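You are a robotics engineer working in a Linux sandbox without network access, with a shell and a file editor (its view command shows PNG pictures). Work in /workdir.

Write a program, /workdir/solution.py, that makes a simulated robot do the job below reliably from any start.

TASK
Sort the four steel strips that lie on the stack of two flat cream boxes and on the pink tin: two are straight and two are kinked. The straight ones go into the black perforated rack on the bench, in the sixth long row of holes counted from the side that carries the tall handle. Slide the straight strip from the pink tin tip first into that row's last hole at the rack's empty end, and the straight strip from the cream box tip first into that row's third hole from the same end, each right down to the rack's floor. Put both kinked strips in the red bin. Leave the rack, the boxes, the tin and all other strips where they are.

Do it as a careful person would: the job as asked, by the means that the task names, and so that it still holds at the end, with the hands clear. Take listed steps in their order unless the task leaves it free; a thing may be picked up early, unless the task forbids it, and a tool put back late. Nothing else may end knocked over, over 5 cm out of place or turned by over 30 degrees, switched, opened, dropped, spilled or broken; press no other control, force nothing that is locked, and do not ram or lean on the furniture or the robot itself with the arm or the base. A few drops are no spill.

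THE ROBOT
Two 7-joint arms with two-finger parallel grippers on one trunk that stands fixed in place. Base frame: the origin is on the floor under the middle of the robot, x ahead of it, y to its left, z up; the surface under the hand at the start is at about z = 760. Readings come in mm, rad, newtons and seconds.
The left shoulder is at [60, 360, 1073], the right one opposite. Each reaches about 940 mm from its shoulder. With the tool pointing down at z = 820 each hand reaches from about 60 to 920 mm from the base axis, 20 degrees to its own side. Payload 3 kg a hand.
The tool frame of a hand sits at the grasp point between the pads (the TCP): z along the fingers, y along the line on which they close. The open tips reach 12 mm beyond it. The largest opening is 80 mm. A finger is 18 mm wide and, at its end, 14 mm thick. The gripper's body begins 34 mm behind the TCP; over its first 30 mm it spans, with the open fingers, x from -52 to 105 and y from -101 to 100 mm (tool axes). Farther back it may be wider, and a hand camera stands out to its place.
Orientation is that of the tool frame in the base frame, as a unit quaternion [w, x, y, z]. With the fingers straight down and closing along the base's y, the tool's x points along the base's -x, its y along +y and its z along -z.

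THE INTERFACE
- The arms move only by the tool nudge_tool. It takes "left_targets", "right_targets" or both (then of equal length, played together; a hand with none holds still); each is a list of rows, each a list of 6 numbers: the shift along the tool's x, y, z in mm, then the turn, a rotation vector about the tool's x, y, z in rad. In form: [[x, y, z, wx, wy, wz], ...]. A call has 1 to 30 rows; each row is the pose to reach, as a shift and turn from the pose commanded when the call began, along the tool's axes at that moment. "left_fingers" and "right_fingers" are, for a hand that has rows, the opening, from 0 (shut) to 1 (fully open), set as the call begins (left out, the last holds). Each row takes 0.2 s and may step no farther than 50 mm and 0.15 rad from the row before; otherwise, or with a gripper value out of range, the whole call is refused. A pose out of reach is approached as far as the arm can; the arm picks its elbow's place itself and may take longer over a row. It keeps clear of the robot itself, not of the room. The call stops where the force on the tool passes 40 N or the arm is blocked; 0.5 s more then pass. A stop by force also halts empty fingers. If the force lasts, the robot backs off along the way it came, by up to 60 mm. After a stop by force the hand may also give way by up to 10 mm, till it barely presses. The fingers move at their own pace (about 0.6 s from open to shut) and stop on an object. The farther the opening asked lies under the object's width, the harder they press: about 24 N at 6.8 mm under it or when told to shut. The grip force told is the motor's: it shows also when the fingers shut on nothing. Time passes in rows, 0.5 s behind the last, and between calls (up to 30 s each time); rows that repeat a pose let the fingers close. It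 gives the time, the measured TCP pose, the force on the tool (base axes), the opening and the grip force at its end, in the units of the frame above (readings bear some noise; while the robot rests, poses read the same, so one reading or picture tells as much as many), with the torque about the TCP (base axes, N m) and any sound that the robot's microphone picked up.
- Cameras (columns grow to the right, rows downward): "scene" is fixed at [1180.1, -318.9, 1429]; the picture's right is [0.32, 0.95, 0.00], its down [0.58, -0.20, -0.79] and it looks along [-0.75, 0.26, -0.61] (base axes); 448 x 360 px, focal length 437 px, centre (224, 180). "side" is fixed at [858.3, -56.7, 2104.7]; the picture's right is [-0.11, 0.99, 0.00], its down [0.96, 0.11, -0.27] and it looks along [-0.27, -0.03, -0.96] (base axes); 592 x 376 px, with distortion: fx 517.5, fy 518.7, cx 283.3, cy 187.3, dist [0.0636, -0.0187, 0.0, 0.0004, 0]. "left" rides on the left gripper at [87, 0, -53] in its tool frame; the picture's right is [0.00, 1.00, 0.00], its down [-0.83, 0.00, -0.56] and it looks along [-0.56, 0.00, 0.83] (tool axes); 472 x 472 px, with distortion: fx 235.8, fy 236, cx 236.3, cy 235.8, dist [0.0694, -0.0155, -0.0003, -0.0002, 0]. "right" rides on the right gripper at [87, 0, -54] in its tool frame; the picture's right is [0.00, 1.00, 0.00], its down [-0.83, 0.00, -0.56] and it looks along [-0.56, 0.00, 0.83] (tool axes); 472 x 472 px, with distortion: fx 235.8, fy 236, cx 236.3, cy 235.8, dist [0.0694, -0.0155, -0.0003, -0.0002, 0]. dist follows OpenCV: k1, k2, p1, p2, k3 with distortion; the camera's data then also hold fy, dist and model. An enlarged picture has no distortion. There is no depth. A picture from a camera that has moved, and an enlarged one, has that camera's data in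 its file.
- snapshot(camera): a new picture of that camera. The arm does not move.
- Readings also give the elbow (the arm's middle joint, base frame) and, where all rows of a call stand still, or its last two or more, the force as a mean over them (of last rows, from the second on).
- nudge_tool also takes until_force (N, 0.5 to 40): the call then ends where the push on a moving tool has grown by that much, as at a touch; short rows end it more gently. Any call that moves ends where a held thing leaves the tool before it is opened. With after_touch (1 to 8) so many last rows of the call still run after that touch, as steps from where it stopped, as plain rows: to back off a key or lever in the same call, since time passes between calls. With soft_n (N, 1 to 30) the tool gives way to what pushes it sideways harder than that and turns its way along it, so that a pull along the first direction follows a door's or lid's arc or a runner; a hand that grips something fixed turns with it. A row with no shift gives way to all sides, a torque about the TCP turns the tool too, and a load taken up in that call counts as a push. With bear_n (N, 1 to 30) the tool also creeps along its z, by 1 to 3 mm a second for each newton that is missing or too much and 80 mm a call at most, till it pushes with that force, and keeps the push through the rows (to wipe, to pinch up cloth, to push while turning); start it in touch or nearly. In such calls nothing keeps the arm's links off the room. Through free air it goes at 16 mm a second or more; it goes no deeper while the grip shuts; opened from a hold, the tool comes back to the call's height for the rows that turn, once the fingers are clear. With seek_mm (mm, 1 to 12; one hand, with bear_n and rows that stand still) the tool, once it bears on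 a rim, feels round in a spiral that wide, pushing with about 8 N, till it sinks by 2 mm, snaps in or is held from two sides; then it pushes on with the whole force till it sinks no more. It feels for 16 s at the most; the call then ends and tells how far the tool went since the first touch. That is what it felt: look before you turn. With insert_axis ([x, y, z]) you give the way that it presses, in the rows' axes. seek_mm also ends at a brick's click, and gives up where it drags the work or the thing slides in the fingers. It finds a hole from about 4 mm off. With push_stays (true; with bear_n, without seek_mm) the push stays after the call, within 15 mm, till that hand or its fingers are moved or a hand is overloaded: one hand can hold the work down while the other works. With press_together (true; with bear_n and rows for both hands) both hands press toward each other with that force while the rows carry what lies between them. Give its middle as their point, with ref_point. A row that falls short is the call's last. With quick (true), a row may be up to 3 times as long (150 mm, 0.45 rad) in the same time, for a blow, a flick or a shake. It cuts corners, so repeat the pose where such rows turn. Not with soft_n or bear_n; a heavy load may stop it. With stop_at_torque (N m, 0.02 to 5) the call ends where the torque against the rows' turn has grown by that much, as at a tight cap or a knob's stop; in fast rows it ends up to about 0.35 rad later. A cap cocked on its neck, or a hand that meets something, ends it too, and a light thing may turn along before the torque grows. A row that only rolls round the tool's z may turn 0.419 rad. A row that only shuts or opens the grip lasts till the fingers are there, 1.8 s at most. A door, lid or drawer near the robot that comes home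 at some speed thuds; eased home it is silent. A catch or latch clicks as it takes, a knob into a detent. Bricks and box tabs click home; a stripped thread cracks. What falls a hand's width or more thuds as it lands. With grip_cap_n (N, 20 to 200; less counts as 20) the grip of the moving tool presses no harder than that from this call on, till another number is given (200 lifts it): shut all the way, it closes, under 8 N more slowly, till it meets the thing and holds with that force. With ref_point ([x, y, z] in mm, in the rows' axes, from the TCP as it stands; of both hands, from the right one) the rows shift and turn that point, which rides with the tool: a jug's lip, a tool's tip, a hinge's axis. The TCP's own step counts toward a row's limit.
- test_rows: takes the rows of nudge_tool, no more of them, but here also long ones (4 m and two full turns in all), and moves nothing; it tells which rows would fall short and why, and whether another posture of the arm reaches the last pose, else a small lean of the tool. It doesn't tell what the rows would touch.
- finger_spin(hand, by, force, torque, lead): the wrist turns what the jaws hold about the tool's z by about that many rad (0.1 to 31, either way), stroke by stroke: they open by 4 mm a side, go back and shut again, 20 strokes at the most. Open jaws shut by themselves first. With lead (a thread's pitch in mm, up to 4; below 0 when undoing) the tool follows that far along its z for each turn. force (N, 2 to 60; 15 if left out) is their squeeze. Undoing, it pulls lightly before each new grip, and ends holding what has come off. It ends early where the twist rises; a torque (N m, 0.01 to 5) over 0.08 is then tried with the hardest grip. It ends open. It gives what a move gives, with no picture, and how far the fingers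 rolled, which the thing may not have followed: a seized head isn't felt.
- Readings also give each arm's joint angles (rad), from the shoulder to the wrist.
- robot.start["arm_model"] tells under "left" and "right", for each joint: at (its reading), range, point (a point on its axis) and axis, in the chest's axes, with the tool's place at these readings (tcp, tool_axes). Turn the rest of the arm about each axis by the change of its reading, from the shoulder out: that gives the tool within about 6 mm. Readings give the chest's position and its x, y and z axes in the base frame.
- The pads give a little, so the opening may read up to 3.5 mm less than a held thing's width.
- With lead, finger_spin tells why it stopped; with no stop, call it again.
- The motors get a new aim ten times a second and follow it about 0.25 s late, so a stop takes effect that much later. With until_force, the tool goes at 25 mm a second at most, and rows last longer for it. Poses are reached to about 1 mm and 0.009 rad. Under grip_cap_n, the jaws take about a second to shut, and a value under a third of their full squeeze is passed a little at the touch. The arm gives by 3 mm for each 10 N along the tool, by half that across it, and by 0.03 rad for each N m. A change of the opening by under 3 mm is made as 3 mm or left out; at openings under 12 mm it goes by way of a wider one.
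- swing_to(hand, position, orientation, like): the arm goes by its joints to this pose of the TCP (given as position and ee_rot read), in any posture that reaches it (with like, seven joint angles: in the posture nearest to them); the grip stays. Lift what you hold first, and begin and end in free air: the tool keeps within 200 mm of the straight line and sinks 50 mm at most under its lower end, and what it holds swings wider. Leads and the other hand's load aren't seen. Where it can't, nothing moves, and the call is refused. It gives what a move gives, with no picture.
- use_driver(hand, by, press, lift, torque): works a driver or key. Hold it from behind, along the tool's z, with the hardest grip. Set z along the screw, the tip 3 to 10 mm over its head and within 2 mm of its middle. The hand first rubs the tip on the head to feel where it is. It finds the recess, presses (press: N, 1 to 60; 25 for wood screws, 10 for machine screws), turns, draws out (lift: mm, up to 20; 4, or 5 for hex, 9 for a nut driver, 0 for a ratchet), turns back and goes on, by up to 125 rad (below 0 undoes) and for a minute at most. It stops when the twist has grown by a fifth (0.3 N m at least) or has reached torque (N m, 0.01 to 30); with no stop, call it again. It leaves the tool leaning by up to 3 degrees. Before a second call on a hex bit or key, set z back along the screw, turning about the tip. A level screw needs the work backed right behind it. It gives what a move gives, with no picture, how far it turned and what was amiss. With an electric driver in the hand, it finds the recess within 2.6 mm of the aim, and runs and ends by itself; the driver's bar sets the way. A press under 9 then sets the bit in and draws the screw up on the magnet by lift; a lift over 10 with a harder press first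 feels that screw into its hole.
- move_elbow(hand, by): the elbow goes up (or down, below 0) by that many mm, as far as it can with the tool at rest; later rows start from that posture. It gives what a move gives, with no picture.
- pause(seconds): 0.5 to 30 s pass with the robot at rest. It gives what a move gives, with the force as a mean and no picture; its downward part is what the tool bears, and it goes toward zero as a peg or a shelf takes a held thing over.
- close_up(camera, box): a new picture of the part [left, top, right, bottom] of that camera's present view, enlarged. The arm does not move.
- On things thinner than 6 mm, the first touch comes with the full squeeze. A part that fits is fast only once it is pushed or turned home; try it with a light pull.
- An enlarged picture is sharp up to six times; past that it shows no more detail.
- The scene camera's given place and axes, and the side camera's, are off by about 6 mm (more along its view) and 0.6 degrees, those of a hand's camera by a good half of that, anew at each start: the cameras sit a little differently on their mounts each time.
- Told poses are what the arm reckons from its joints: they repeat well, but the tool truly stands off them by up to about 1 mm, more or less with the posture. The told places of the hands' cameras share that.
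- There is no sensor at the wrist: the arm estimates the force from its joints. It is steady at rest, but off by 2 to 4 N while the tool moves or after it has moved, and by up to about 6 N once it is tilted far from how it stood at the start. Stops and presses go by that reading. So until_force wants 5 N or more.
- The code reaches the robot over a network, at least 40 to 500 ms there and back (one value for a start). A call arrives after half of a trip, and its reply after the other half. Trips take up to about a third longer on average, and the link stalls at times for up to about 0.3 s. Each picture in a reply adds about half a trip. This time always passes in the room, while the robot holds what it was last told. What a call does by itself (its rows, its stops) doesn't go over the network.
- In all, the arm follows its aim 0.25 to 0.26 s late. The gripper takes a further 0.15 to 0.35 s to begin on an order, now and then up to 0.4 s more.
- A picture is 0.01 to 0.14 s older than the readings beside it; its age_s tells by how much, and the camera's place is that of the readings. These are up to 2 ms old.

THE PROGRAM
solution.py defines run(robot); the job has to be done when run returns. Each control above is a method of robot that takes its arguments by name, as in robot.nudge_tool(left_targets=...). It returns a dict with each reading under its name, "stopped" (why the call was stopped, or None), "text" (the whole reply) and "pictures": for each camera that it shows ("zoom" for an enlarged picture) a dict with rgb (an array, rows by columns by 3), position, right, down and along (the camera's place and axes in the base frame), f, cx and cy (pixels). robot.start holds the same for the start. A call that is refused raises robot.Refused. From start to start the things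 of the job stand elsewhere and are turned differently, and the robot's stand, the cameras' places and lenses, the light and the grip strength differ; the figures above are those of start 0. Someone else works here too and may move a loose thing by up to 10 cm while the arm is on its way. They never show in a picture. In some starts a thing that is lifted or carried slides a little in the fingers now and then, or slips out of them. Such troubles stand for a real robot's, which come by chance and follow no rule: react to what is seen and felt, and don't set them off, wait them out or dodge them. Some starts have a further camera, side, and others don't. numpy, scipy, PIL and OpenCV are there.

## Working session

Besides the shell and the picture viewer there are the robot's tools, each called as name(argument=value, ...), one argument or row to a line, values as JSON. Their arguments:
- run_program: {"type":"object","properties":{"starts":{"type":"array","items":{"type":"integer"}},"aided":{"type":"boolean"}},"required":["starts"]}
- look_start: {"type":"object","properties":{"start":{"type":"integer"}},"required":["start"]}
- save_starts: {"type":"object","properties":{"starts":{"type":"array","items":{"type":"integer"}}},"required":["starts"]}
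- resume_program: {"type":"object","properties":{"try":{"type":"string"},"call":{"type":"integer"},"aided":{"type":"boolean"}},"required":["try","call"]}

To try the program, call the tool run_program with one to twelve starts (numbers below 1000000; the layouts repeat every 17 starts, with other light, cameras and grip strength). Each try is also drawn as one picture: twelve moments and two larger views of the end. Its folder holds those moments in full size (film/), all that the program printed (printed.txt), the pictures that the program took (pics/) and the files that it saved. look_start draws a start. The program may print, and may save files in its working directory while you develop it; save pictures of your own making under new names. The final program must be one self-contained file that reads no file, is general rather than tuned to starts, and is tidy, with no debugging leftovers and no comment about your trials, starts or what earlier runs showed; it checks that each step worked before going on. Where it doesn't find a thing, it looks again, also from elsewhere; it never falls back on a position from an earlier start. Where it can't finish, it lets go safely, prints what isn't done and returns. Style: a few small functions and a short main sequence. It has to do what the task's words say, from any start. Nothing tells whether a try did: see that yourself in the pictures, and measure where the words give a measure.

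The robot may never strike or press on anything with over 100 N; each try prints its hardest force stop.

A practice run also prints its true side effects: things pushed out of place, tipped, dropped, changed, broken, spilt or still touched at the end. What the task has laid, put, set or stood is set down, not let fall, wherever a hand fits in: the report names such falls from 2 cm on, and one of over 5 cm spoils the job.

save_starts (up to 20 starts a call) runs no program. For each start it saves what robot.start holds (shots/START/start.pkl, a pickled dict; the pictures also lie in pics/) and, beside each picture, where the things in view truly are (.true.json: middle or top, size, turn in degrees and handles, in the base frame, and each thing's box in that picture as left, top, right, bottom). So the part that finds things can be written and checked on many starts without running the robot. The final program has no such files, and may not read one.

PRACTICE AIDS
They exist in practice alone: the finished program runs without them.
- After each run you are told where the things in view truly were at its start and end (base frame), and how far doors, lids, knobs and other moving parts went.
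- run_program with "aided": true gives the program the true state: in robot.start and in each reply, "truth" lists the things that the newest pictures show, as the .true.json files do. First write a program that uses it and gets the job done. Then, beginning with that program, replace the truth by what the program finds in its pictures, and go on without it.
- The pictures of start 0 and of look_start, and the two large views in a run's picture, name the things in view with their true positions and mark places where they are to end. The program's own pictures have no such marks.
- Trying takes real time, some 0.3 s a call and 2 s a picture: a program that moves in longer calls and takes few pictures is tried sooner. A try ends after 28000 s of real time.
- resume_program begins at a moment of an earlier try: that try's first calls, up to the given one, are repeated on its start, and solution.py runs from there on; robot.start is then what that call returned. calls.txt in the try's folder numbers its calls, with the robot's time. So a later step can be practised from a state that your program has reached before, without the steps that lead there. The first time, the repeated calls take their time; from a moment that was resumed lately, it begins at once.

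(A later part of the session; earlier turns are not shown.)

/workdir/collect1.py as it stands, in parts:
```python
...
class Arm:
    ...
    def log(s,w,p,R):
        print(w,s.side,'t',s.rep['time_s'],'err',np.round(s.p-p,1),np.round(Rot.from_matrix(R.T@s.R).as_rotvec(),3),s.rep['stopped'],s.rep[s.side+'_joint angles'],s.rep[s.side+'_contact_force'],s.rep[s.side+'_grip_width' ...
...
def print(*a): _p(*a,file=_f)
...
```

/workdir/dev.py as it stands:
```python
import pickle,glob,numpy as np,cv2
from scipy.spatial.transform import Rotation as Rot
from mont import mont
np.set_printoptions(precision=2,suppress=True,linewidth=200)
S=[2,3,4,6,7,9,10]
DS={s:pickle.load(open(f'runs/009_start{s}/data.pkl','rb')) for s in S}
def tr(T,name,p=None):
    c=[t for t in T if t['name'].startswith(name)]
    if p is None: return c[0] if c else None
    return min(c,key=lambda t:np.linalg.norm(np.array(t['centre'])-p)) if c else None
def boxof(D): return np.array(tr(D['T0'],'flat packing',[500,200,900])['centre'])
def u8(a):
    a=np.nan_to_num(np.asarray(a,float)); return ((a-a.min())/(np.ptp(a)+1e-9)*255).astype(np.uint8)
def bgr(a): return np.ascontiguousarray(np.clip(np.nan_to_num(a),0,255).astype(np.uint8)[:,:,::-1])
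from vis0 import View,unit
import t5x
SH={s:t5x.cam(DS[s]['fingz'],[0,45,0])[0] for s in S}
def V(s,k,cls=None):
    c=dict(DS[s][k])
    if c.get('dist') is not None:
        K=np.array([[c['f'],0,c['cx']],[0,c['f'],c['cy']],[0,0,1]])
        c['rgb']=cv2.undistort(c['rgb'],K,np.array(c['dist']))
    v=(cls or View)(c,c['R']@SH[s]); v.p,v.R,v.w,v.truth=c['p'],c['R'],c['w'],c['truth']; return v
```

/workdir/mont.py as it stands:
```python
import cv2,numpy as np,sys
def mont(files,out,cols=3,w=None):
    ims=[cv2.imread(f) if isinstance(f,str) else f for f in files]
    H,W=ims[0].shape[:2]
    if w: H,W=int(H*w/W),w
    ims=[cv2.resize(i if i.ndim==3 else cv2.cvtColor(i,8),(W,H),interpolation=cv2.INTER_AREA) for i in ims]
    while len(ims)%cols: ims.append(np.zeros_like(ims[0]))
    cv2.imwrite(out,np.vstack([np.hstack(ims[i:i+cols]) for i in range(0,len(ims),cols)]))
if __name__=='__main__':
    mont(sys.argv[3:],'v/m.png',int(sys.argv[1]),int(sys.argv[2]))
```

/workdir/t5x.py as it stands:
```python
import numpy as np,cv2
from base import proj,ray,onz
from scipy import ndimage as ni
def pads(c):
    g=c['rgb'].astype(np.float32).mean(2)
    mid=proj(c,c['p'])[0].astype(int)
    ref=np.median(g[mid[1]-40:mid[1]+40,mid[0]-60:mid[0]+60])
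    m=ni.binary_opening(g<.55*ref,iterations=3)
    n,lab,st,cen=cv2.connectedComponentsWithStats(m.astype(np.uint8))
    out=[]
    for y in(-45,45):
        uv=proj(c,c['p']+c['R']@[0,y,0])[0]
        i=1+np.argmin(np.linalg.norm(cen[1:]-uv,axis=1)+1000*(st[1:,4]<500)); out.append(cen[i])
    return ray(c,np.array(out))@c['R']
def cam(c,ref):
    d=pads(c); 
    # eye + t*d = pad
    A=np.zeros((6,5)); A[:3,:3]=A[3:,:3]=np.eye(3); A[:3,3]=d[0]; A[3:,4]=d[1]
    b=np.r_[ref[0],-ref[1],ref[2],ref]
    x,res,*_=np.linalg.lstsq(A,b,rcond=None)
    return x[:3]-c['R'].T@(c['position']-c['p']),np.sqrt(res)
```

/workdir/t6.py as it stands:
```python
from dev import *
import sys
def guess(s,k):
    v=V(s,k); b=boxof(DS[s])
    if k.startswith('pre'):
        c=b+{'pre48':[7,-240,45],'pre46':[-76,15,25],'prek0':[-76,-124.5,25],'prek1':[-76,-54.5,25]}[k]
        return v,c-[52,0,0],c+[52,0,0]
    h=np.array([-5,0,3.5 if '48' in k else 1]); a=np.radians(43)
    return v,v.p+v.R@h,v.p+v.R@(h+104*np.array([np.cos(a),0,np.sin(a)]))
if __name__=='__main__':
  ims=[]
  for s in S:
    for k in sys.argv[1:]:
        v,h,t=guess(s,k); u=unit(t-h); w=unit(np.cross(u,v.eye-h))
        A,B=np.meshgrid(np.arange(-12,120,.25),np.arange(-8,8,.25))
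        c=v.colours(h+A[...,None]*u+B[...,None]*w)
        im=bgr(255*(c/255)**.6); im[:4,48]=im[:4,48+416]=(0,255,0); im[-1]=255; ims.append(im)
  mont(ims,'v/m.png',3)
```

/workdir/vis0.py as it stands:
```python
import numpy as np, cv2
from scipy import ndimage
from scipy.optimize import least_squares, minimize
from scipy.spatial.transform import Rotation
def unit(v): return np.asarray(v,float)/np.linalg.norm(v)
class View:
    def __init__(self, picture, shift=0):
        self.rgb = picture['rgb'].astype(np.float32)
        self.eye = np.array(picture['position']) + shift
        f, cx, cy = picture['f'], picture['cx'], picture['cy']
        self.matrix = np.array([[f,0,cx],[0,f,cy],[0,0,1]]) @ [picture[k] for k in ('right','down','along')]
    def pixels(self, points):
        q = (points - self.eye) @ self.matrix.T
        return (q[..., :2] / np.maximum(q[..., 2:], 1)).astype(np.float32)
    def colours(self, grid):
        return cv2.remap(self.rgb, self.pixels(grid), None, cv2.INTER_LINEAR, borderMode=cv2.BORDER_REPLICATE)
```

View /workdir/v/m.png

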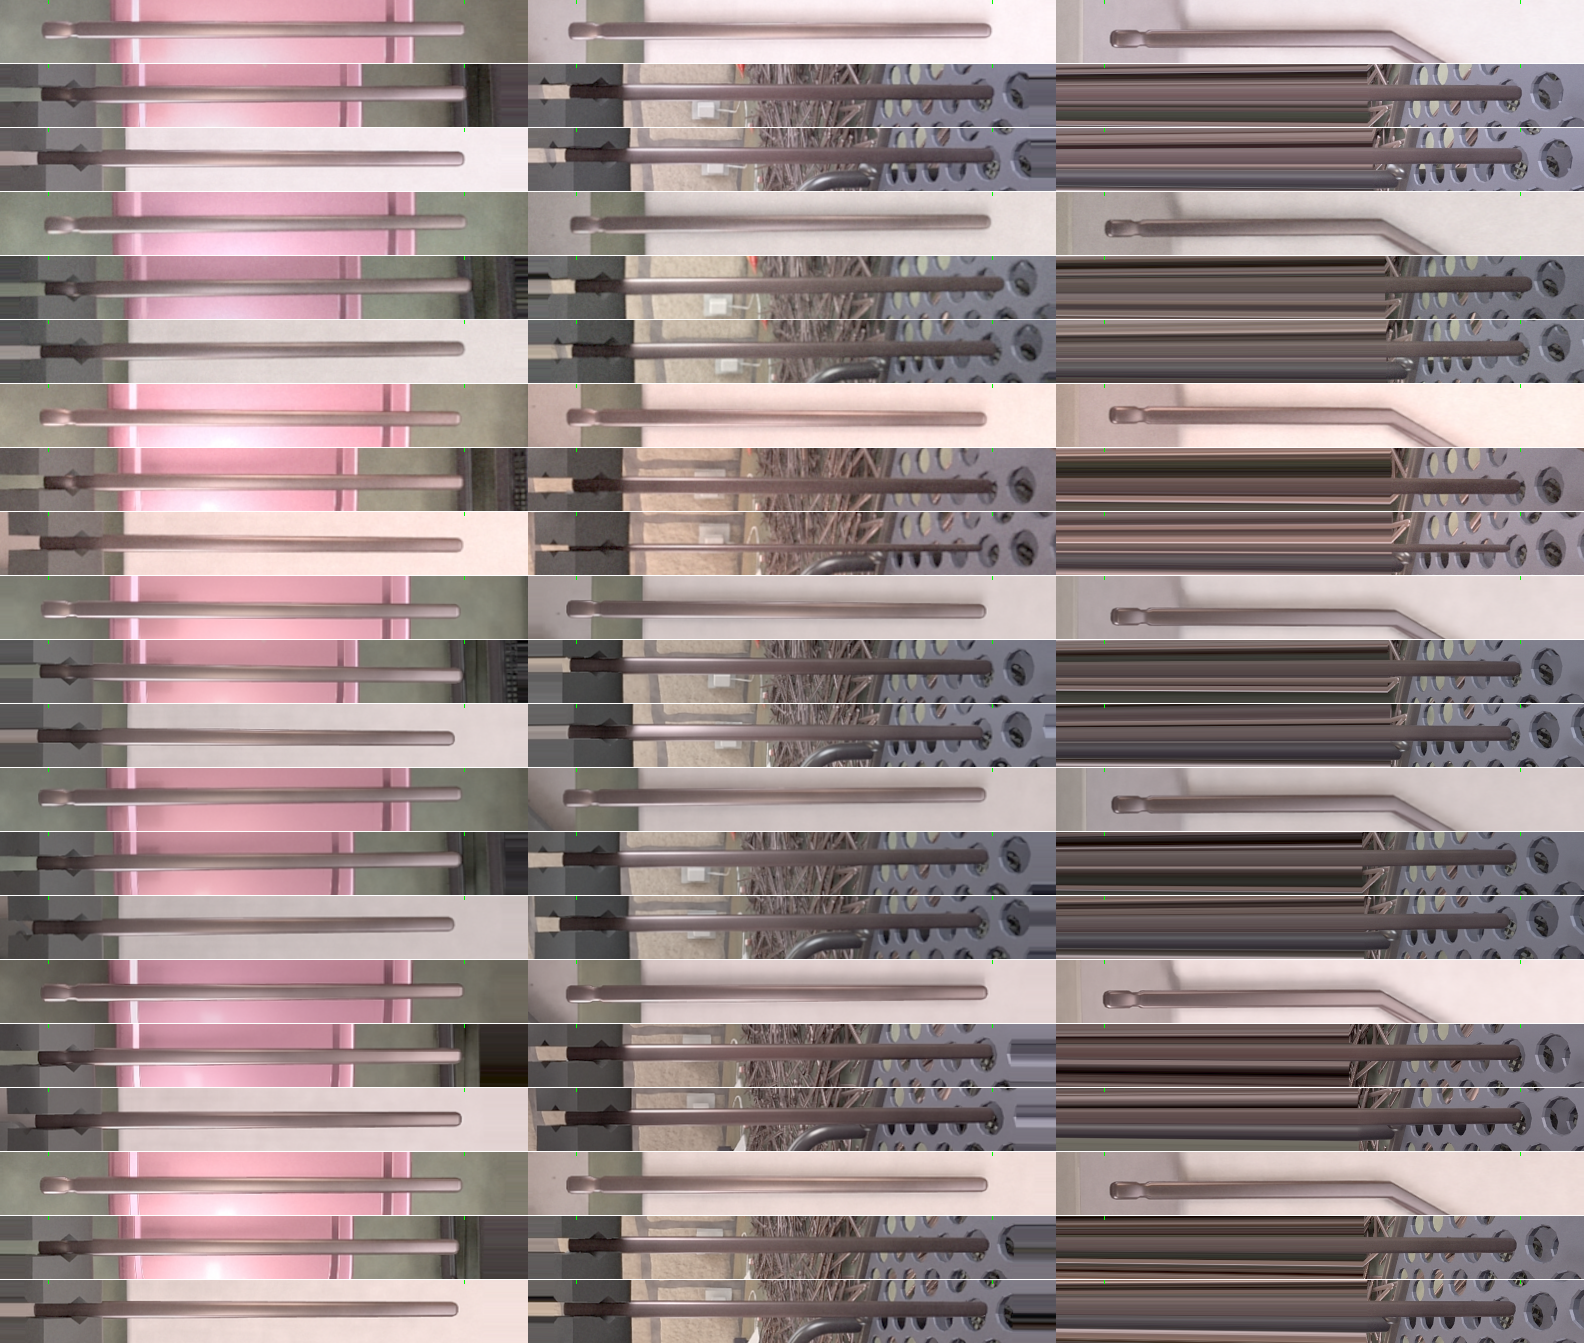

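```bash
cd /workdir && cat > vis.py <<'E'
from collections import namedtuple

import cv2
import numpy as np
from scipy import ndimage
from scipy.optimize import least_squares, minimize
from scipy.spatial.transform import Rotation

BENCH = 760
BOX_TOP, TIN_TOP, BIN_RIM = BENCH + 96, BENCH + 116, BENCH + 125
PLATE, RACK_FLOOR = BENCH + 72, BENCH + 30
ROWS, ROW_GAP, PITCH, HOLE_RADIUS = 13, 11.45, 13.15, 4.5
TARGET_ROW = 6
LENGTH, NECK = 105, 7
UP = np.array([0, 0, 1.0])


def unit(vector):
    return np.asarray(vector, float) / np.linalg.norm(vector)


def heading(yaw):
    return np.array([np.cos(np.radians(yaw)), np.sin(np.radians(yaw)), 0])


class View:
    def __init__(self, picture, shift=0):
        self.rgb = picture['rgb']
        self.eye = np.array(picture['position']) + shift
        lens = [[picture['f'], 0, picture['cx']], [0, picture['f'], picture['cy']], [0, 0, 1]]
        self.matrix = np.array(lens) @ [picture[axis] for axis in ('right', 'down', 'along')]

    def pixels(self, points):
        seen = (points - self.eye) @ self.matrix.T
        return (seen[..., :2] / np.maximum(seen[..., 2:], 1)).astype(np.float32)

    def ray(self, pixel):
        return unit(np.linalg.solve(self.matrix, [*pixel, 1]))

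    def patch(self, origin, first, second):
        """The colours on a plane; first and second list the offsets of its rows and columns."""
        pixels = self.pixels(origin + first[:, None] + second[None])
        blank = np.median(self.rgb[::8, ::8], (0, 1)).tolist()
        return cv2.remap(self.rgb, pixels, None, cv2.INTER_LINEAR, borderValue=blank)


def shade(rgb):
    return np.log(rgb.astype(np.float32) + 12)


def lightness(rgb):
    return shade(rgb).min(2)


def pinkness(rgb):
    red, green, blue = cv2.split(rgb.astype(np.float32))
    return np.clip(np.minimum(red - green, 2 * blue - 0.7 * red) / 60, 0, 1)


def thinness(rgb):
    return np.tanh(np.linalg.norm(shade(rgb) - shade(cv2.medianBlur(rgb, 19)), axis=2) / 0.3)


def edginess(rgb):
    slopes = np.gradient(cv2.GaussianBlur(shade(rgb), (0, 0), 0.7), axis=(0, 1))
    return np.tanh(np.linalg.norm(np.dstack(slopes), axis=2) / 0.1)


def rectangle(length, width):
    def stencil(u, v):
        out = np.maximum(abs(u) - length / 2, abs(v) - width / 2)
        return (out < 0) & (out > -25), (out > 0) & (out < 15)
    return stencil


def wire(*corners):
    def stencil(u, v):
        spot, gaps = np.dstack([u, v]), []
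        for a, b in zip(np.array(corners), np.array(corners[1:])):
            along = np.clip((spot - a) @ (b - a) / ((b - a) @ (b - a)), 0, 1)
            gaps.append(np.linalg.norm(spot - a - along[..., None] * (b - a), axis=2))
        gap = np.min(gaps, 0)
        return gap < 1.8, (gap > 3) & (gap < 6)
    return stencil


def holes(radius):
    """u runs along the rows into the rack, from the target row's last hole; v runs away from the handle."""
    def stencil(u, v):
        row = np.clip(np.round(v / ROW_GAP), 1 - TARGET_ROW, ROWS - TARGET_ROW)
        place = np.maximum(np.round(u / PITCH - row % 2 / 2), 0) + row % 2 / 2
        gap = np.hypot(u - place * PITCH, v - row * ROW_GAP) - HOLE_RADIUS
        near = (u < 45) & (np.hypot(u, v) < radius)
        return near & (gap > -1) & (gap < 0.3), near & (gap > 0.9) & (gap < 6)
    return stencil


Pattern = namedtuple('Pattern', 'stencil feature radius cell least')
Found = namedtuple('Found', 'score place yaw')
BOX = Pattern(rectangle(220, 300), lightness, 210, 3, 0.0)
TIN = Pattern(rectangle(80, 80), pinkness, 80, 2, 0.0)
STRAIGHT = Pattern(wire((-51, 0), (51, 0)), thinness, 60, 0.75, 0.0)
KINKED = [Pattern(wire((-51, 0), (18, 0), (50, side * 20)), thinness, 63, 0.75, 0.0) for side in (-1, 1)]
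RACK_END = Pattern(holes(105), edginess, 105, 0.75, 0)
RACK_HOLES = Pattern(holes(45), edginess, 45, 0.3, 0)


def match(view, pattern, centre, reach, yaws):
    """The best place and yaw of a level pattern within reach of centre, or None."""
    size, slack = round(pattern.radius / pattern.cell), round(reach / pattern.cell)
    steps = np.arange(-size - slack, size + slack + 1) * pattern.cell
    image = pattern.feature(view.patch(centre, np.outer(steps, heading(0)), np.outer(steps, heading(90))))
    inside, outside = pattern.stencil(*np.mgrid[-size:size + 1, -size:size + 1] * pattern.cell)
    weights = (inside / inside.sum() - outside / outside.sum()).astype(np.float32)
    best = Found(pattern.least, None, None)
    for yaw in yaws:
        turned = cv2.warpAffine(weights, cv2.getRotationMatrix2D((size, size), float(yaw), 1), weights.shape)
        _, score, _, (column, row) = cv2.minMaxLoc(cv2.matchTemplate(image, turned, cv2.TM_CCORR))
        if score > best.score:
            best = Found(score, centre + np.array([row - slack, column - slack, 0]) * pattern.cell, yaw)
    return best if best.place is not None else None
E
sed -i 's/^from vis0 import View,unit/from vis import */' dev.py
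cat > t7.py <<'E'
from dev import *
import time
def show(n,f,p): print(f'{n} {f.score:.2f} {(f.place-p)[:2]} {f.yaw:.1f}',end=' | ')
for s in S:
    b=boxof(DS[s]); h=b+[257,-259,0]; t=time.time()
    v=V(s,'over')
    show('box',match(v,BOX,np.array([600,100,BOX_TOP]),400,range(0,180,4)),b)
    show('tin',match(v,TIN,np.array([600,100,TIN_TOP]),400,range(0,90,10)),b+[10,-230,0])
    show('rack',match(v,RACK_END,np.array([750,0,PLATE]),150,range(80,110,2)),h)
    v=V(s,'obox')
    show('str',match(v,STRAIGHT,b+[0,0,26],145,range(0,180,2)),b+[-76,15,0])
    show('kink',match(v,KINKED[0],b+[0,0,26],145,range(0,360,2)),b+[-76,-54.5,0])
    show('tstr',match(V(s,'otin'),STRAIGHT,b+[10,-230,46],40,range(0,180,2)),b+[7,-240,0])
    print('%.1fs'%(time.time()-t))
for s in S:
    b=boxof(DS[s]); h=b+[257,-259,0]; t=time.time()
    for k,c,P in [('pre48',[7,-240,46],STRAIGHT),('pre46',[-76,15,26],STRAIGHT),('prek0',[-76,-124.5,26],KINKED[0]),('prek1',[-76,-54.5,26],KINKED[0])]:
        show(k,match(V(s,k),P,b+c,15,np.arange(-6,6.1,.5)),b+c)
    for k in 'rack48','rack46': show(k,match(V(s,k),RACK_END,h,40,np.arange(86,98,1)),h)
    print('%.1fs'%(time.time()-t))
for s in S:
    b=boxof(DS[s]); h=b+[257,-259,0]; t=time.time()
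    for k in 'hov48','tip48','hov46','tip46':
        f=max((match(V(s,k),RACK_HOLES,h+UP*z,5,[91,92,93]) for z in np.arange(-4,4.1,.5)),key=lambda f:f.score)
        print(f'{k} {f.score:.2f} {f.place-h} {f.yaw}',end=' | ')
    print('%.1fs'%(time.time()-t))
E
python3 t7.py
```

```text
box 0.97 [ 1. -1.] 0.0 | tin 0.71 [-2.  0.] 0.0 | rack 0.33 [-13.75  71.75] 92.0 | str 0.78 [ 2.5  -0.75] 0.0 | kink 0.75 [-0.5 -1. ] 0.0 | tstr 0.52 [ 0.75 -0.5 ] 0.0 | 1.5s
box 1.00 [-3. -3.] 0.0 | tin 0.79 [-2.  0.] 0.0 | rack 0.29 [-15.5    6.75] 92.0 | str 0.74 [-3.5 -1.5] 0.0 | kink 0.74 [-2.75 -1.75] 0.0 | tstr 0.52 [0.   0.25] 0.0 | 1.4s
box 0.95 [3. 0.] 0.0 | tin 0.61 [2. 2.] 0.0 | rack 0.33 [-46.25 103.5 ] 92.0 | str 0.72 [2.5 1.5] 0.0 | kink 0.76 [1.75 1.25] 0.0 | tstr 0.49 [12.  1.] 178.0 | 1.4s
box 0.94 [ 7. -1.] 0.0 | tin 0.78 [ 2. -2.] 0.0 | rack 0.31 [ 5.   49.25] 92.0 | str 0.78 [ 6.25 -0.75] 0.0 | kink 0.76 [ 4.75 -1.75] 0.0 | tstr 0.55 [10.5  -1.25] 178.0 | 1.4s
box 1.03 [ 0. -2.] 0.0 | tin 0.77 [2. 0.] 0.0 | rack 0.33 [-29.   183.25] 92.0 | str 0.76 [ 0.25 -1.5 ] 0.0 | kink 0.76 [ 1.  -2.5] 0.0 | tstr 0.55 [ 3.   -1.25] 0.0 | 1.5s
box 1.14 [-3. -4.] 0.0 | tin 0.72 [-2.  0.] 0.0 | rack 0.33 [-14.75   5.  ] 92.0 | str 0.75 [-2.75 -1.5 ] 0.0 | kink 0.72 [-2.  -2.5] 0.0 | tstr 0.56 [-0.75 -0.5 ] 0.0 | 1.5s
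box 0.94 [1. 3.] 0.0 | tin 0.76 [-2.  2.] 0.0 | rack 0.35 [-1.  3.] 92.0 | str 0.73 [2.5  0.75] 0.0 | kink 0.77 [0.25 0.5 ] 0.0 | tstr 0.57 [0.   1.75] 0.0 | 1.5s
pre48 0.61 [-0.75  0.75] 0.0 | pre46 0.79 [-1.5   0.75] 0.0 | prek0 0.74 [-0.75 -0.75] 1.0 | prek1 0.77 [ 1.5 -1.5] 0.0 | rack48 0.44 [ 0.  -1.5] 92.0 | rack46 0.43 [-0.75 -2.25] 92.0 | 0.3s
pre48 0.59 [-0.75  0.  ] 0.0 | pre46 0.77 [-1.5   0.75] 0.0 | prek0 0.73 [ 0.   -0.75] 0.0 | prek1 0.79 [ 0.   -0.75] 0.0 | rack48 0.39 [-0.75 -2.25] 92.0 | rack46 0.37 [-24.    -3.75] 92.0 | 0.3s
pre48 0.56 [-2.25  0.  ] 0.0 | pre46 0.75 [-2.25  0.  ] 0.0 | prek0 0.76 [0.   0.75] 0.0 | prek1 0.81 [1.5 0. ] 0.0 | rack48 0.43 [-23.25   0.  ] 92.0 | rack46 0.40 [-23.25   0.  ] 92.0 | 0.3s
pre48 0.59 [-1.5  -0.75] 0.0 | pre46 0.77 [-1.5  0. ] 0.0 | prek0 0.74 [ 1.5 -1.5] 0.0 | prek1 0.79 [ 1.5 -1.5] 0.0 | rack48 0.46 [ 1.5  -0.75] 92.0 | rack46 0.43 [ 0. 39.] 92.0 | 0.3s
pre48 0.64 [-1.5  1.5] 0.0 | pre46 0.75 [-3.75  1.5 ] 1.0 | prek0 0.73 [0.75 0.  ] 1.0 | prek1 0.77 [ 2.25 -0.75] 0.0 | rack48 0.46 [ 0.75 -1.5 ] 92.0 | rack46 0.44 [ 0.75 -1.5 ] 92.0 | 0.3s
pre48 0.59 [-1.5  0. ] 0.0 | pre46 0.77 [-2.25  0.75] 1.0 | prek0 0.70 [-0.75 -1.5 ] 0.0 | prek1 0.76 [-0.75 -1.5 ] 0.0 | rack48 0.44 [-2.25 -3.  ] 92.0 | rack46 0.41 [-2.25 -3.  ] 92.0 | 0.3s
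pre48 0.60 [-1.5  0. ] 0.0 | pre46 0.77 [-2.25  0.  ] 0.0 | prek0 0.72 [-0.75 -0.75] 1.0 | prek1 0.80 [ 0.75 -0.75] 0.0 | rack48 0.44 [-0.75 -1.5 ] 92.0 | rack46 0.42 [-25.5  37.5] 92.0 | 0.3s
hov48 0.41 [-0.9 -1.8 -1. ] 92 | tip48 0.52 [-1.2 -2.1 -0.5] 92 | hov46 0.28 [-1.2 -2.1 -0.5] 92 | tip46 0.45 [-0.6 -1.5 -1. ] 92 | 1.4s
hov48 0.41 [ 0.  -1.5 -1.5] 92 | tip48 0.50 [ 0.  -1.2 -1.5] 92 | hov46 0.27 [-0.9 -1.8 -0.5] 92 | tip46 0.47 [-0.3 -1.5 -1. ] 92 | 1.4s
hov48 0.49 [-1.5  0.6 -0.5] 92 | tip48 0.50 [-2.1  0.3  0. ] 92 | hov46 0.37 [-2.1  0.3  0. ] 92 | tip46 0.54 [-1.2  0.9 -0.5] 92 | 1.4s
hov48 0.48 [-0.6 -1.2  0. ] 92 | tip48 0.55 [-0.3 -1.2  0. ] 92 | hov46 0.38 [-0.3 -1.2 -0.5] 92 | tip46 0.51 [ 0.  -0.9 -0.5] 92 | 1.4s
hov48 0.46 [-0.6 -1.8  0.5] 92 | tip48 0.56 [-1.2 -2.1  1. ] 92 | hov46 0.34 [-0.9 -1.8  1. ] 92 | tip46 0.54 [-0.9 -1.5  1. ] 92 | 1.4s
hov48 0.37 [-1.2 -1.5 -1.5] 92 | tip48 0.47 [-1.5 -1.5 -1.5] 92 | hov46 0.28 [5.1 3.3 2. ] 92 | tip46 0.46 [-1.5 -1.5 -1.5] 92 | 1.4s
hov48 0.41 [-0.9 -1.8  0. ] 92 | tip48 0.46 [-0.6 -1.8  0. ] 93 | hov46 0.28 [-0.9 -1.5  0. ] 92 | tip46 0.45 [ 0.3 -1.8 -0.5] 93 | 1.4s
```

```bash
cd /workdir && cat > t8.py <<'E'
from dev import *
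ims=[]
def holeness(rgb,cell=1):
    r=np.hypot(*np.mgrid[-7:8,-7:8])
    disc,ring=r<3.7,(r>5.2)&(r<7.2)
    return np.linalg.norm(cv2.filter2D(shade(rgb),-1,disc/disc.sum()-ring/ring.sum()),axis=2)
for s in (3,4):
    b=boxof(DS[s]); h=b+[257,-259,0]
    for k in 'over','rack46':
        st=np.arange(-125,125.); p=V(s,k).patch(h+[0,40,0],np.outer(st,heading(0)),np.outer(st,heading(90)))
        ims+=[cv2.resize(bgr(p*2.),(400,400)),cv2.resize(u8(np.clip(holeness(p),0,.3)),(400,400))]
for s in (3,4,7,9):
    b=boxof(DS[s]); h=b+[257,-259,0]; k='tip48'
    f=max((match(V(s,k),RACK_HOLES,h+UP*z,5,[91,92,93]) for z in np.arange(-4,4.1,.5)),key=lambda f:f.score)
    st=np.arange(-200,200)*.15; p=bgr(2.5*V(s,k).patch(f.place,np.outer(st,heading(f.yaw+90)),np.outer(st,heading(f.yaw))))
    for r in range(-3,4):
        for c in range(3): cv2.circle(p,(int(16*(200+(c+r%2/2)*PITCH/.15)),int(16*(200+r*ROW_GAP/.15))),30*16,(0,255,0),1,cv2.LINE_AA,4)
    ims.append(p)
mont(ims,'v/m.png',4)
E
python3 t8.py
```

```text
(no output)
```

View /workdir/v/m.png

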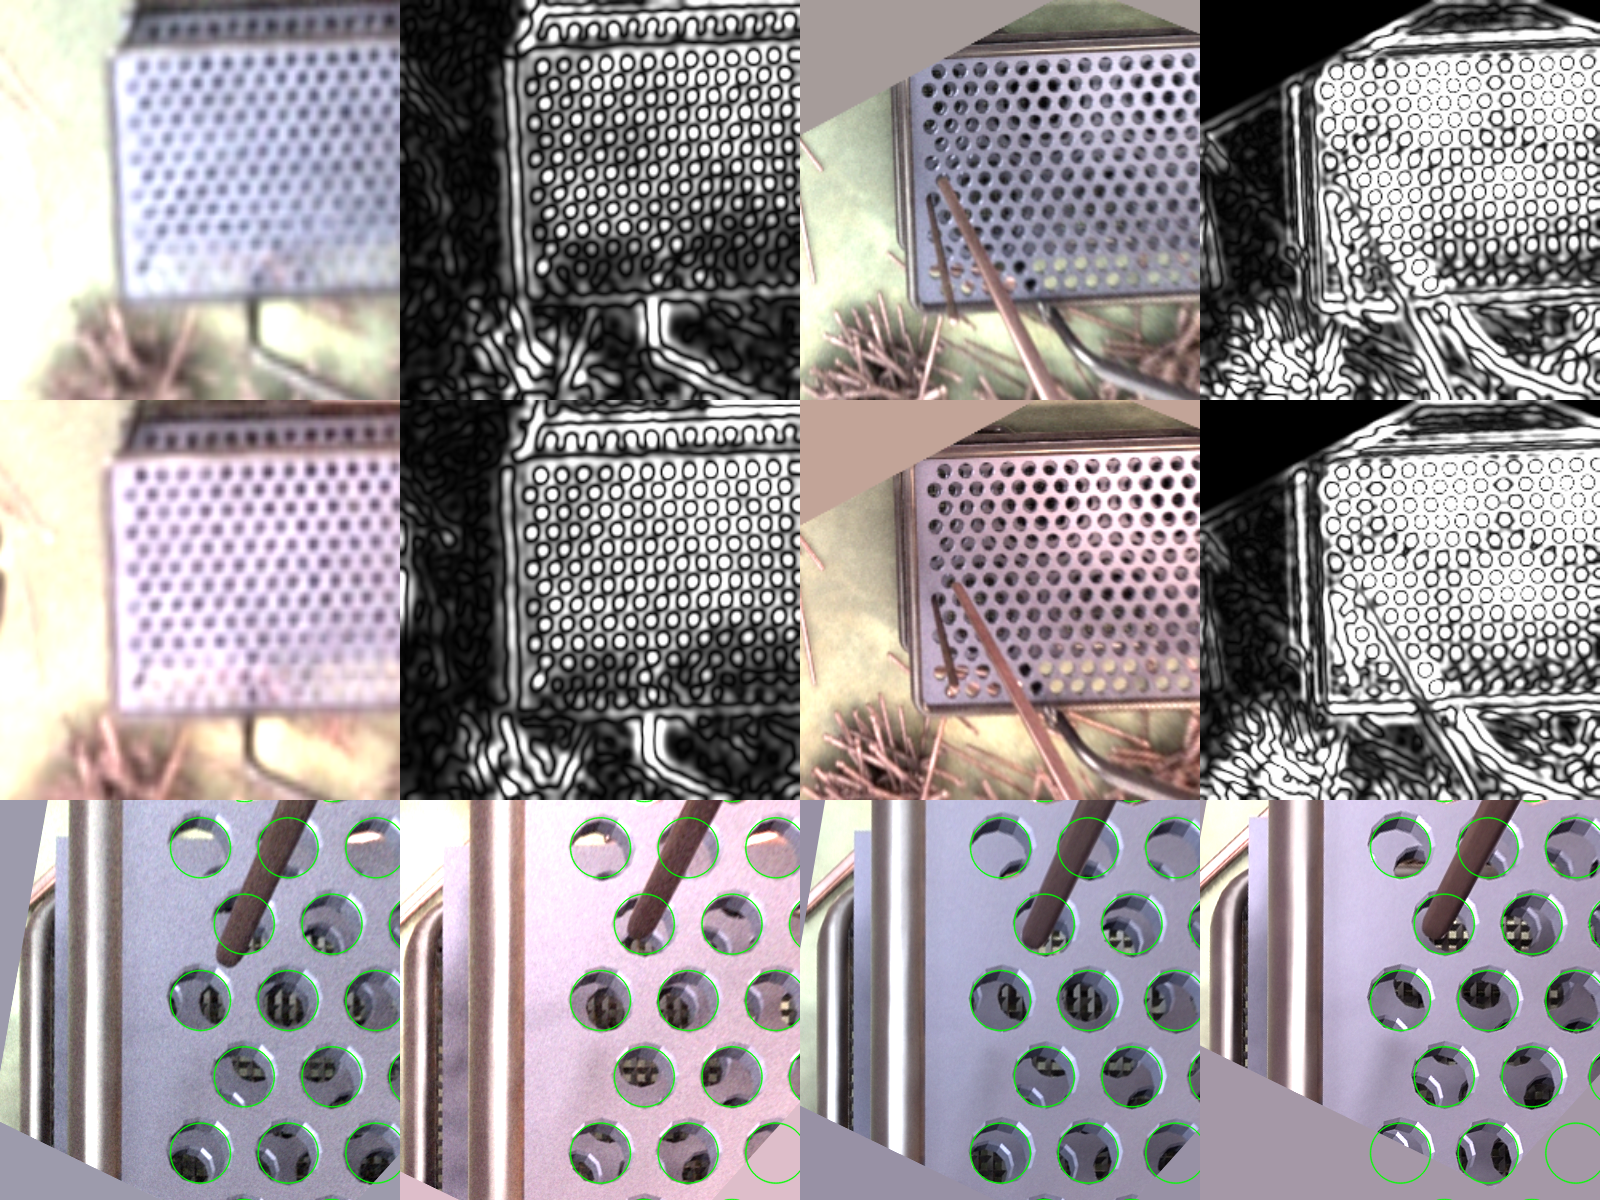

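```bash
cd /workdir && python3 - <<'E'
s=open('vis.py').read()
a=s.index('def holes(radius)'); b=s.index('Pattern = namedtuple')
s=s[:a]+'''def lattice(u, v):
    """Row, place in that row and distance of the nearest point of the rack's grid of holes.

    u runs from the target row's last hole into the rack, v away from the handle's side.
    """
    row = np.round(v / ROW_GAP)
    place = np.round(u / PITCH - row % 2 / 2)
    return row + TARGET_ROW, place + 1, np.hypot(u - (place + row % 2 / 2) * PITCH, v - row * ROW_GAP)


def rack_end(u, v):
    row, place, gap = lattice(u, v)
    holes = (gap < 1.6) & (row >= 1) & (row <= ROWS) & (place >= 1) & (place <= 5)
    return holes, ~holes & (gap < 1.6) & (row >= 0) & (row <= ROWS + 1) & (place >= 0) & (place <= 5)


def hole_rims(u, v):
    row, place, gap = lattice(u, v)
    near = (abs(row - TARGET_ROW) <= 3) & (place >= 1) & (place <= 4)
    return near & (abs(gap - HOLE_RADIUS) < 0.4), near & (gap > HOLE_RADIUS + 0.6)


'''+s[b:]
s=s.replace('def rectangle','''def roundness(rgb):
    rim, middle = (cv2.GaussianBlur(shade(rgb), (0, 0), blur) for blur in (0.7, 2.5))
    around = [np.roll(rim, np.round(8.6 * heading(yaw)[:2]).astype(int), (0, 1)) for yaw in range(0, 360, 30)]
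    return np.tanh((np.min([np.linalg.norm(side - middle, axis=2) for side in around], 0) / 0.1) ** 2)


def rectangle''')
s=s.replace("RACK_END = Pattern(holes(105), edginess, 105, 0.75, 0)","RACK_END = Pattern(rack_end, roundness, 114, 0.75, 0)")
s=s.replace("RACK_HOLES = Pattern(holes(45), edginess, 45, 0.3, 0)","RACK_HOLES = Pattern(hole_rims, edginess, 66, 0.3, 0)").replace("13.15, 4.5","13.15, 4.65")
open('vis.py','w').write(s)
E
cat > t8.py <<'E'
from dev import *
import time
ims=[]
for s in S:
    b=boxof(DS[s]); h=b+[257,-259,0]; t=time.time()
    f=match(V(s,'over'),RACK_END,np.array([700,50,PLATE]),250,np.arange(0,360,2)); print('%.2f'%f.score,f.place-h,f.yaw,'%.1fs'%(time.time()-t),end=' | ')
    for k in 'rack48','rack46':
        f=match(V(s,k),RACK_END,h,50,np.arange(86,98,1))
        alt=[match(V(s,k),RACK_END._replace(least=-9),f.place+a*PITCH*heading(f.yaw)+r*ROW_GAP*heading(f.yaw+90),2,[f.yaw]).score for a,r in[(1,0),(-1,0),(.5,1),(.5,-1),(-.5,1),(-.5,-1),(0,2),(0,-2)]]
        print('%.2f (%.2f)'%(f.score,max(alt)),(f.place-h)[:2],f.yaw,end=' | ')
    for k in 'tip48','tip46':
        f=max((match(V(s,k),RACK_HOLES,h+UP*z,5,[91,92,93]) for z in np.arange(-4,4.1,.5)),key=lambda f:f.score)
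        print(f'{k} {f.score:.2f} {f.place-h} {f.yaw}',end=' | ')
    print()
    if s in (3,4):
      for k in 'over','rack46':
        st=np.arange(-125,125.,.75); p=V(s,k).patch(h+[0,40,0],np.outer(st,heading(0)),np.outer(st,heading(90)))
        ims+=[bgr(p*2.),u8(roundness(p))]
mont(ims,'v/m.png',4)
E
python3 t8.py
```

```text
0.63 [-11.25   6.25   0.  ] 92 2.1s | 0.63 (0.53) [-0.75 -1.5 ] 92 | 0.63 (0.51) [ 0.  -1.5] 93 | tip48 0.49 [-1.2 -2.1 -0.5] 92 | tip46 0.44 [-1.2 -1.8 -0.5] 92 | 
0.60 [-16.     7.25   0.  ] 92 1.9s | 0.63 (0.53) [-0.75 -2.25] 93 | 0.60 (0.53) [-1.5 -3. ] 92 | tip48 0.45 [ 0.  -1.2 -1.5] 92 | tip46 0.48 [-0.3 -1.5 -1. ] 92 | 
0.63 [ 3.5 -1.   0. ] 92 2.0s | 0.56 (0.51) [-0.75  0.75] 92 | 0.59 (0.52) [-0.75  0.75] 92 | tip48 0.48 [-2.1  0.3  0. ] 92 | tip46 0.58 [-1.5  0.9 -0.5] 92 | 
0.60 [39.75 43.75  0.  ] 152 2.0s | 0.56 (0.51) [ 1.5  -0.75] 93 | 0.54 (0.51) [ 0.75 -0.75] 92 | tip48 0.52 [-0.9 -1.5  0.5] 92 | tip46 0.53 [-0.3 -1.2 -0.5] 92 | 
0.56 [23. 54.  0.] 154 1.9s | 0.58 (0.51) [ 0.75 -1.5 ] 92 | 0.60 (0.51) [ 0.75 -0.75] 93 | tip48 0.52 [-1.2 -2.1  1. ] 92 | tip46 0.56 [-0.9 -1.5  1. ] 92 | 
0.61 [ -2.5 -14.    0. ] 92 2.1s | 0.61 (0.52) [-2.25 -3.  ] 92 | 0.59 (0.46) [-2.25 -3.  ] 93 | tip48 0.45 [-2.1 -1.8 -1. ] 92 | tip46 0.46 [-2.1 -1.8 -1. ] 92 | 
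0.66 [-0.75  3.5   0.  ] 92 1.9s | 0.55 (0.48) [-0.75 -1.5 ] 93 | 0.53 (0.45) [-11.25 -24.75] 90 | tip48 0.44 [-0.6 -1.8  0. ] 93 | tip46 0.45 [ 0.3 -1.8 -0.5] 93 | 
```

View /workdir/v/m.png

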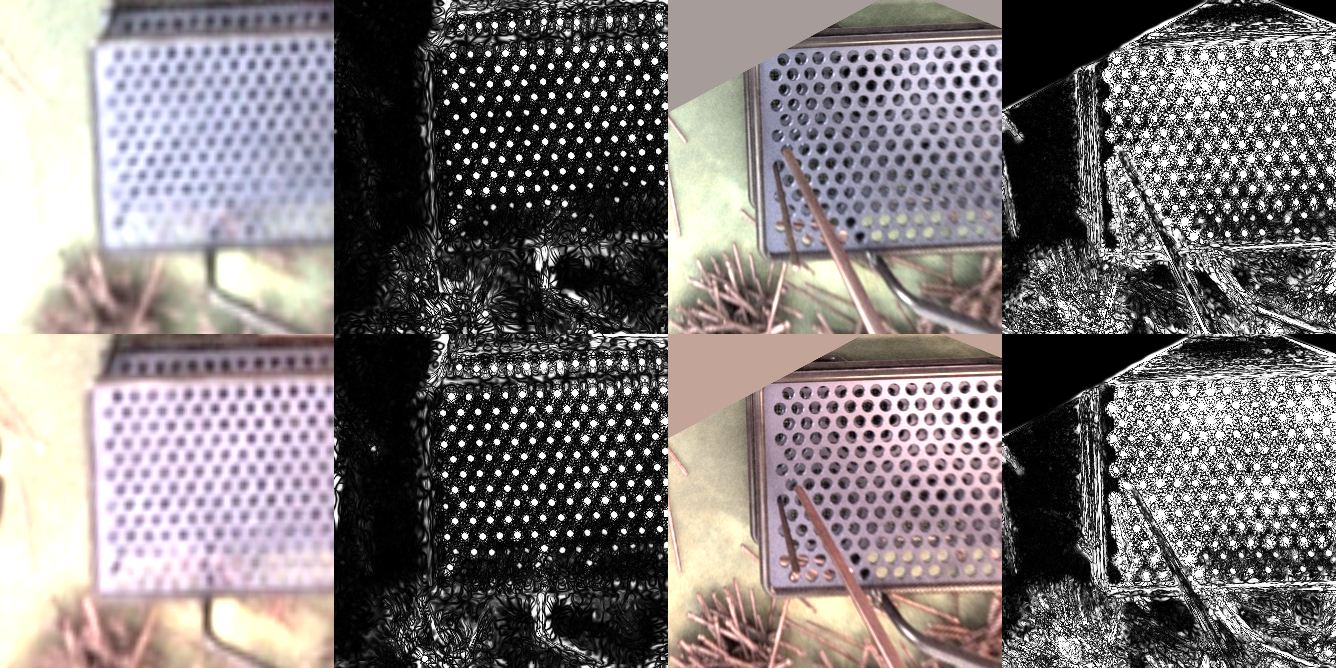

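```bash
cd /workdir && python3 - <<'E'
s=open('vis.py').read()
a=s.index('def roundness'); b=s.index('def rectangle')
s=s[:a]+'''def roundness(rgb):
    image = cv2.GaussianBlur(shade(rgb), (0, 0), 1.5)
    around = [np.roll(image, np.round(8.6 * heading(yaw)[:2]).astype(int), (0, 1)) for yaw in range(0, 360, 15)]
    contrast = np.min([np.linalg.norm(side - image, axis=2) for side in around], 0)
    return np.clip(contrast / 0.05 - 0.6, 0, 1)


'''+s[b:]
open('vis.py','w').write(s)
E
python3 t8.py | cut -c1-120
```

```text
0.74 [ 1.5 -0.5  0. ] 92 2.4s | 0.80 (0.59) [-0.75 -1.5 ] 92 | 0.77 (0.60) [-1.5  -2.25] 92 | tip48 0.49 [-1.2 -2.1 -0.5
0.76 [-15.25  -6.25   0.  ] 92 2.5s | 0.78 (0.59) [-0.75 -1.5 ] 93 | 0.75 (0.60) [-1.5  -2.25] 93 | tip48 0.45 [ 0.  -1.
0.73 [ 4.25 -1.    0.  ] 92 2.4s | 0.76 (0.60) [-0.75  0.75] 92 | 0.76 (0.63) [-0.75  0.75] 92 | tip48 0.48 [-2.1  0.3  
0.66 [ 7.5 -3.5  0. ] 92 2.7s | 0.81 (0.60) [1.5 0. ] 93 | 0.77 (0.61) [1.5 0. ] 93 | tip48 0.52 [-0.9 -1.5  0.5] 92 | t
0.65 [ 3.5 -1.5  0. ] 92 2.4s | 0.82 (0.62) [ 0.75 -0.75] 93 | 0.83 (0.63) [ 0.75 -0.75] 93 | tip48 0.52 [-1.2 -2.1  1. 
0.73 [-3.25 -0.5   0.  ] 92 2.6s | 0.73 (0.58) [-3. -3.] 92 | 0.65 (0.53) [-3. -3.] 92 | tip48 0.45 [-2.1 -1.8 -1. ] 92 
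0.76 [-1.5  3.5  0. ] 92 2.6s | 0.66 (0.55) [-0.75 -0.75] 93 | 0.65 (0.55) [ 0.   -0.75] 93 | tip48 0.44 [-0.6 -1.8  0. 
```

View /workdir/v/m.png

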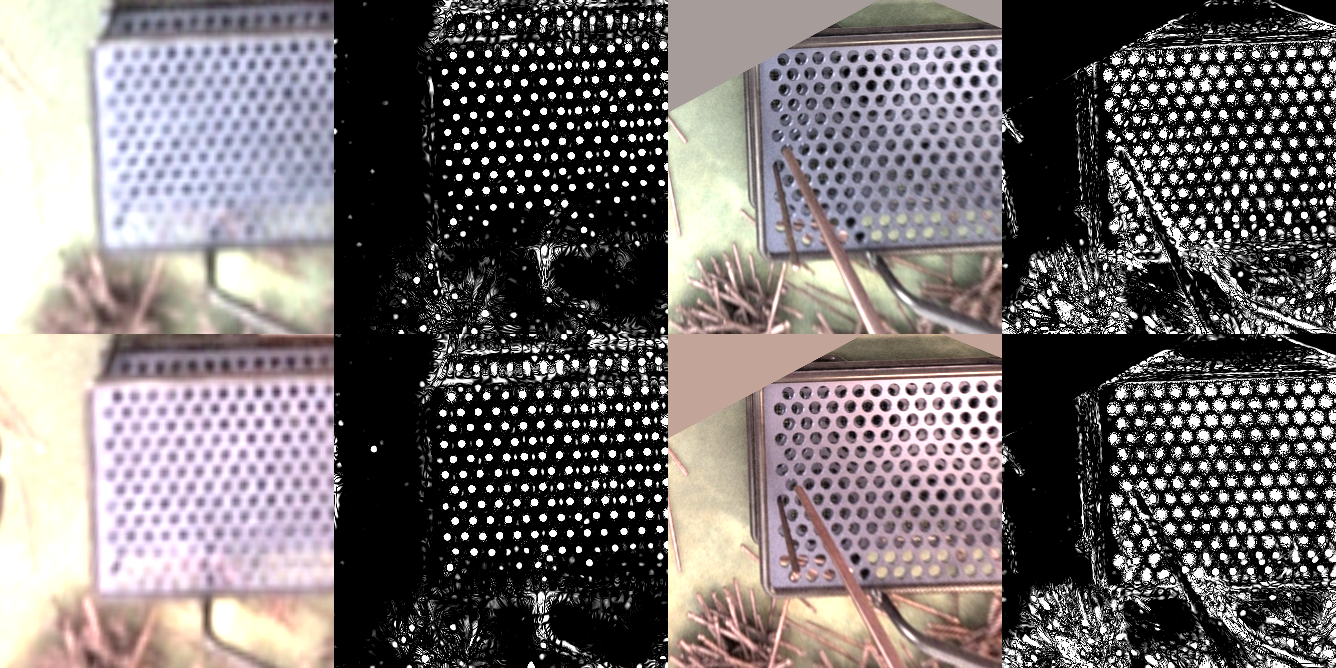

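```bash
cd /workdir && python3 - <<'E'
s=open('vis.py').read()
s=s.replace("return np.clip(contrast / 0.05 - 0.6, 0, 1)","return np.clip(ndimage.grey_opening(contrast, 3) / 0.04 - 0.5, 0, 1)")
s+='''

def trace(view, head, tip):
    """Rays to both ends of a strip that sticks out of the jaws roughly from head to tip, or None."""
    along = unit(tip - head)
    across = unit(np.cross(along, view.eye - head))
    u, v = np.arange(-20, 130, 0.25), np.arange(-20, 20.1, 0.25)
    image = cv2.GaussianBlur(shade(view.patch(head, np.outer(u, along), np.outer(v, across))), (0, 0), 1)
    edges = np.tanh(np.linalg.norm(np.gradient(cv2.blur(image, (1, 13)), axis=1), axis=2) / 0.08)
    rows = np.arange(len(u))
    lines = np.array([(start + slope * u - v[0]) / 0.25 for start in np.arange(-2, 2.1, 0.25)
                      for slope in np.arange(-0.1, 0.1, 0.0025)]).round().astype(int)
    shaft = (u > 20) & (u < 90)
    sides = np.array([np.minimum(edges[rows, lines - half], edges[rows, lines + half])[:, shaft].mean(1)
                      for half in range(3, 10)])
    half, line = np.unravel_index(sides.argmax(), sides.shape)
    core = np.array([image[rows, lines[line] + k] for k in range(-half - 1, half + 2)])
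    jump = np.linalg.norm(np.gradient(core, axis=1), axis=2).mean(0)
    return u,v,image,lines[line],half+3,sides.max(),jump,core
'''
open('vis.py','w').write(s)
E
python3 t8.py | cut -c1-100
cat > t9.py <<'E'
from t6 import *
ims=[]
for s in S:
    for k in sys.argv[1:]:
        view,h,t=guess(s,k)
        u,v,image,line,half,sc,jump,core=trace(view,h,t)
        im=bgr(255*((np.exp(image)-12).clip(0)/255)**.6).transpose(1,0,2)[55:105].copy()
        for i in range(0,len(u),6): im[line[i]-55-half,i]=im[line[i]-55+half,i]=(0,255,0)
        g=np.zeros((50,len(u),3),np.uint8)
        for i in range(len(u)): g[max(0,50-int(jump[i]*400)):,i]=255
        cv2.putText(g,f'{s} {k} {sc:.2f} {half}',(200,15),0,.5,(0,255,255)); ims.append(np.vstack([im,g]))
mont(ims,'v/m.png',3)
E
python3 t9.py lift48 hov48 in48 lift46 hov46 in46
```

```text
0.70 [ 1.5 -0.5  0. ] 92 2.7s | 0.85 (0.63) [-0.75 -1.5 ] 92 | 0.79 (0.65) [-1.5  -2.25] 92 | tip48 
0.73 [-15.25  -6.25   0.  ] 92 2.6s | 0.82 (0.60) [-0.75 -2.25] 93 | 0.78 (0.63) [-0.75 -2.25] 93 | 
0.70 [ 3.5 -1.   0. ] 92 2.6s | 0.79 (0.61) [-0.75  0.75] 92 | 0.81 (0.63) [-0.75  0.75] 92 | tip48 
0.67 [-17.25  -5.     0.  ] 90 2.6s | 0.82 (0.62) [1.5 0. ] 93 | 0.81 (0.61) [0.75 0.  ] 92 | tip48 
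0.62 [ 3.5 -1.5  0. ] 92 2.8s | 0.86 (0.65) [ 0.75 -1.5 ] 93 | 0.86 (0.66) [ 0.75 -0.75] 92 | tip48 
0.70 [-3.25 -0.5   0.  ] 92 2.8s | 0.74 (0.59) [-3. -3.] 92 | 0.66 (0.54) [-3. -3.] 92 | tip48 0.45 
0.76 [-1.5  3.5  0. ] 92 2.6s | 0.66 (0.55) [-0.75 -0.75] 93 | 0.68 (0.56) [ 0.   -0.75] 93 | tip48 
```

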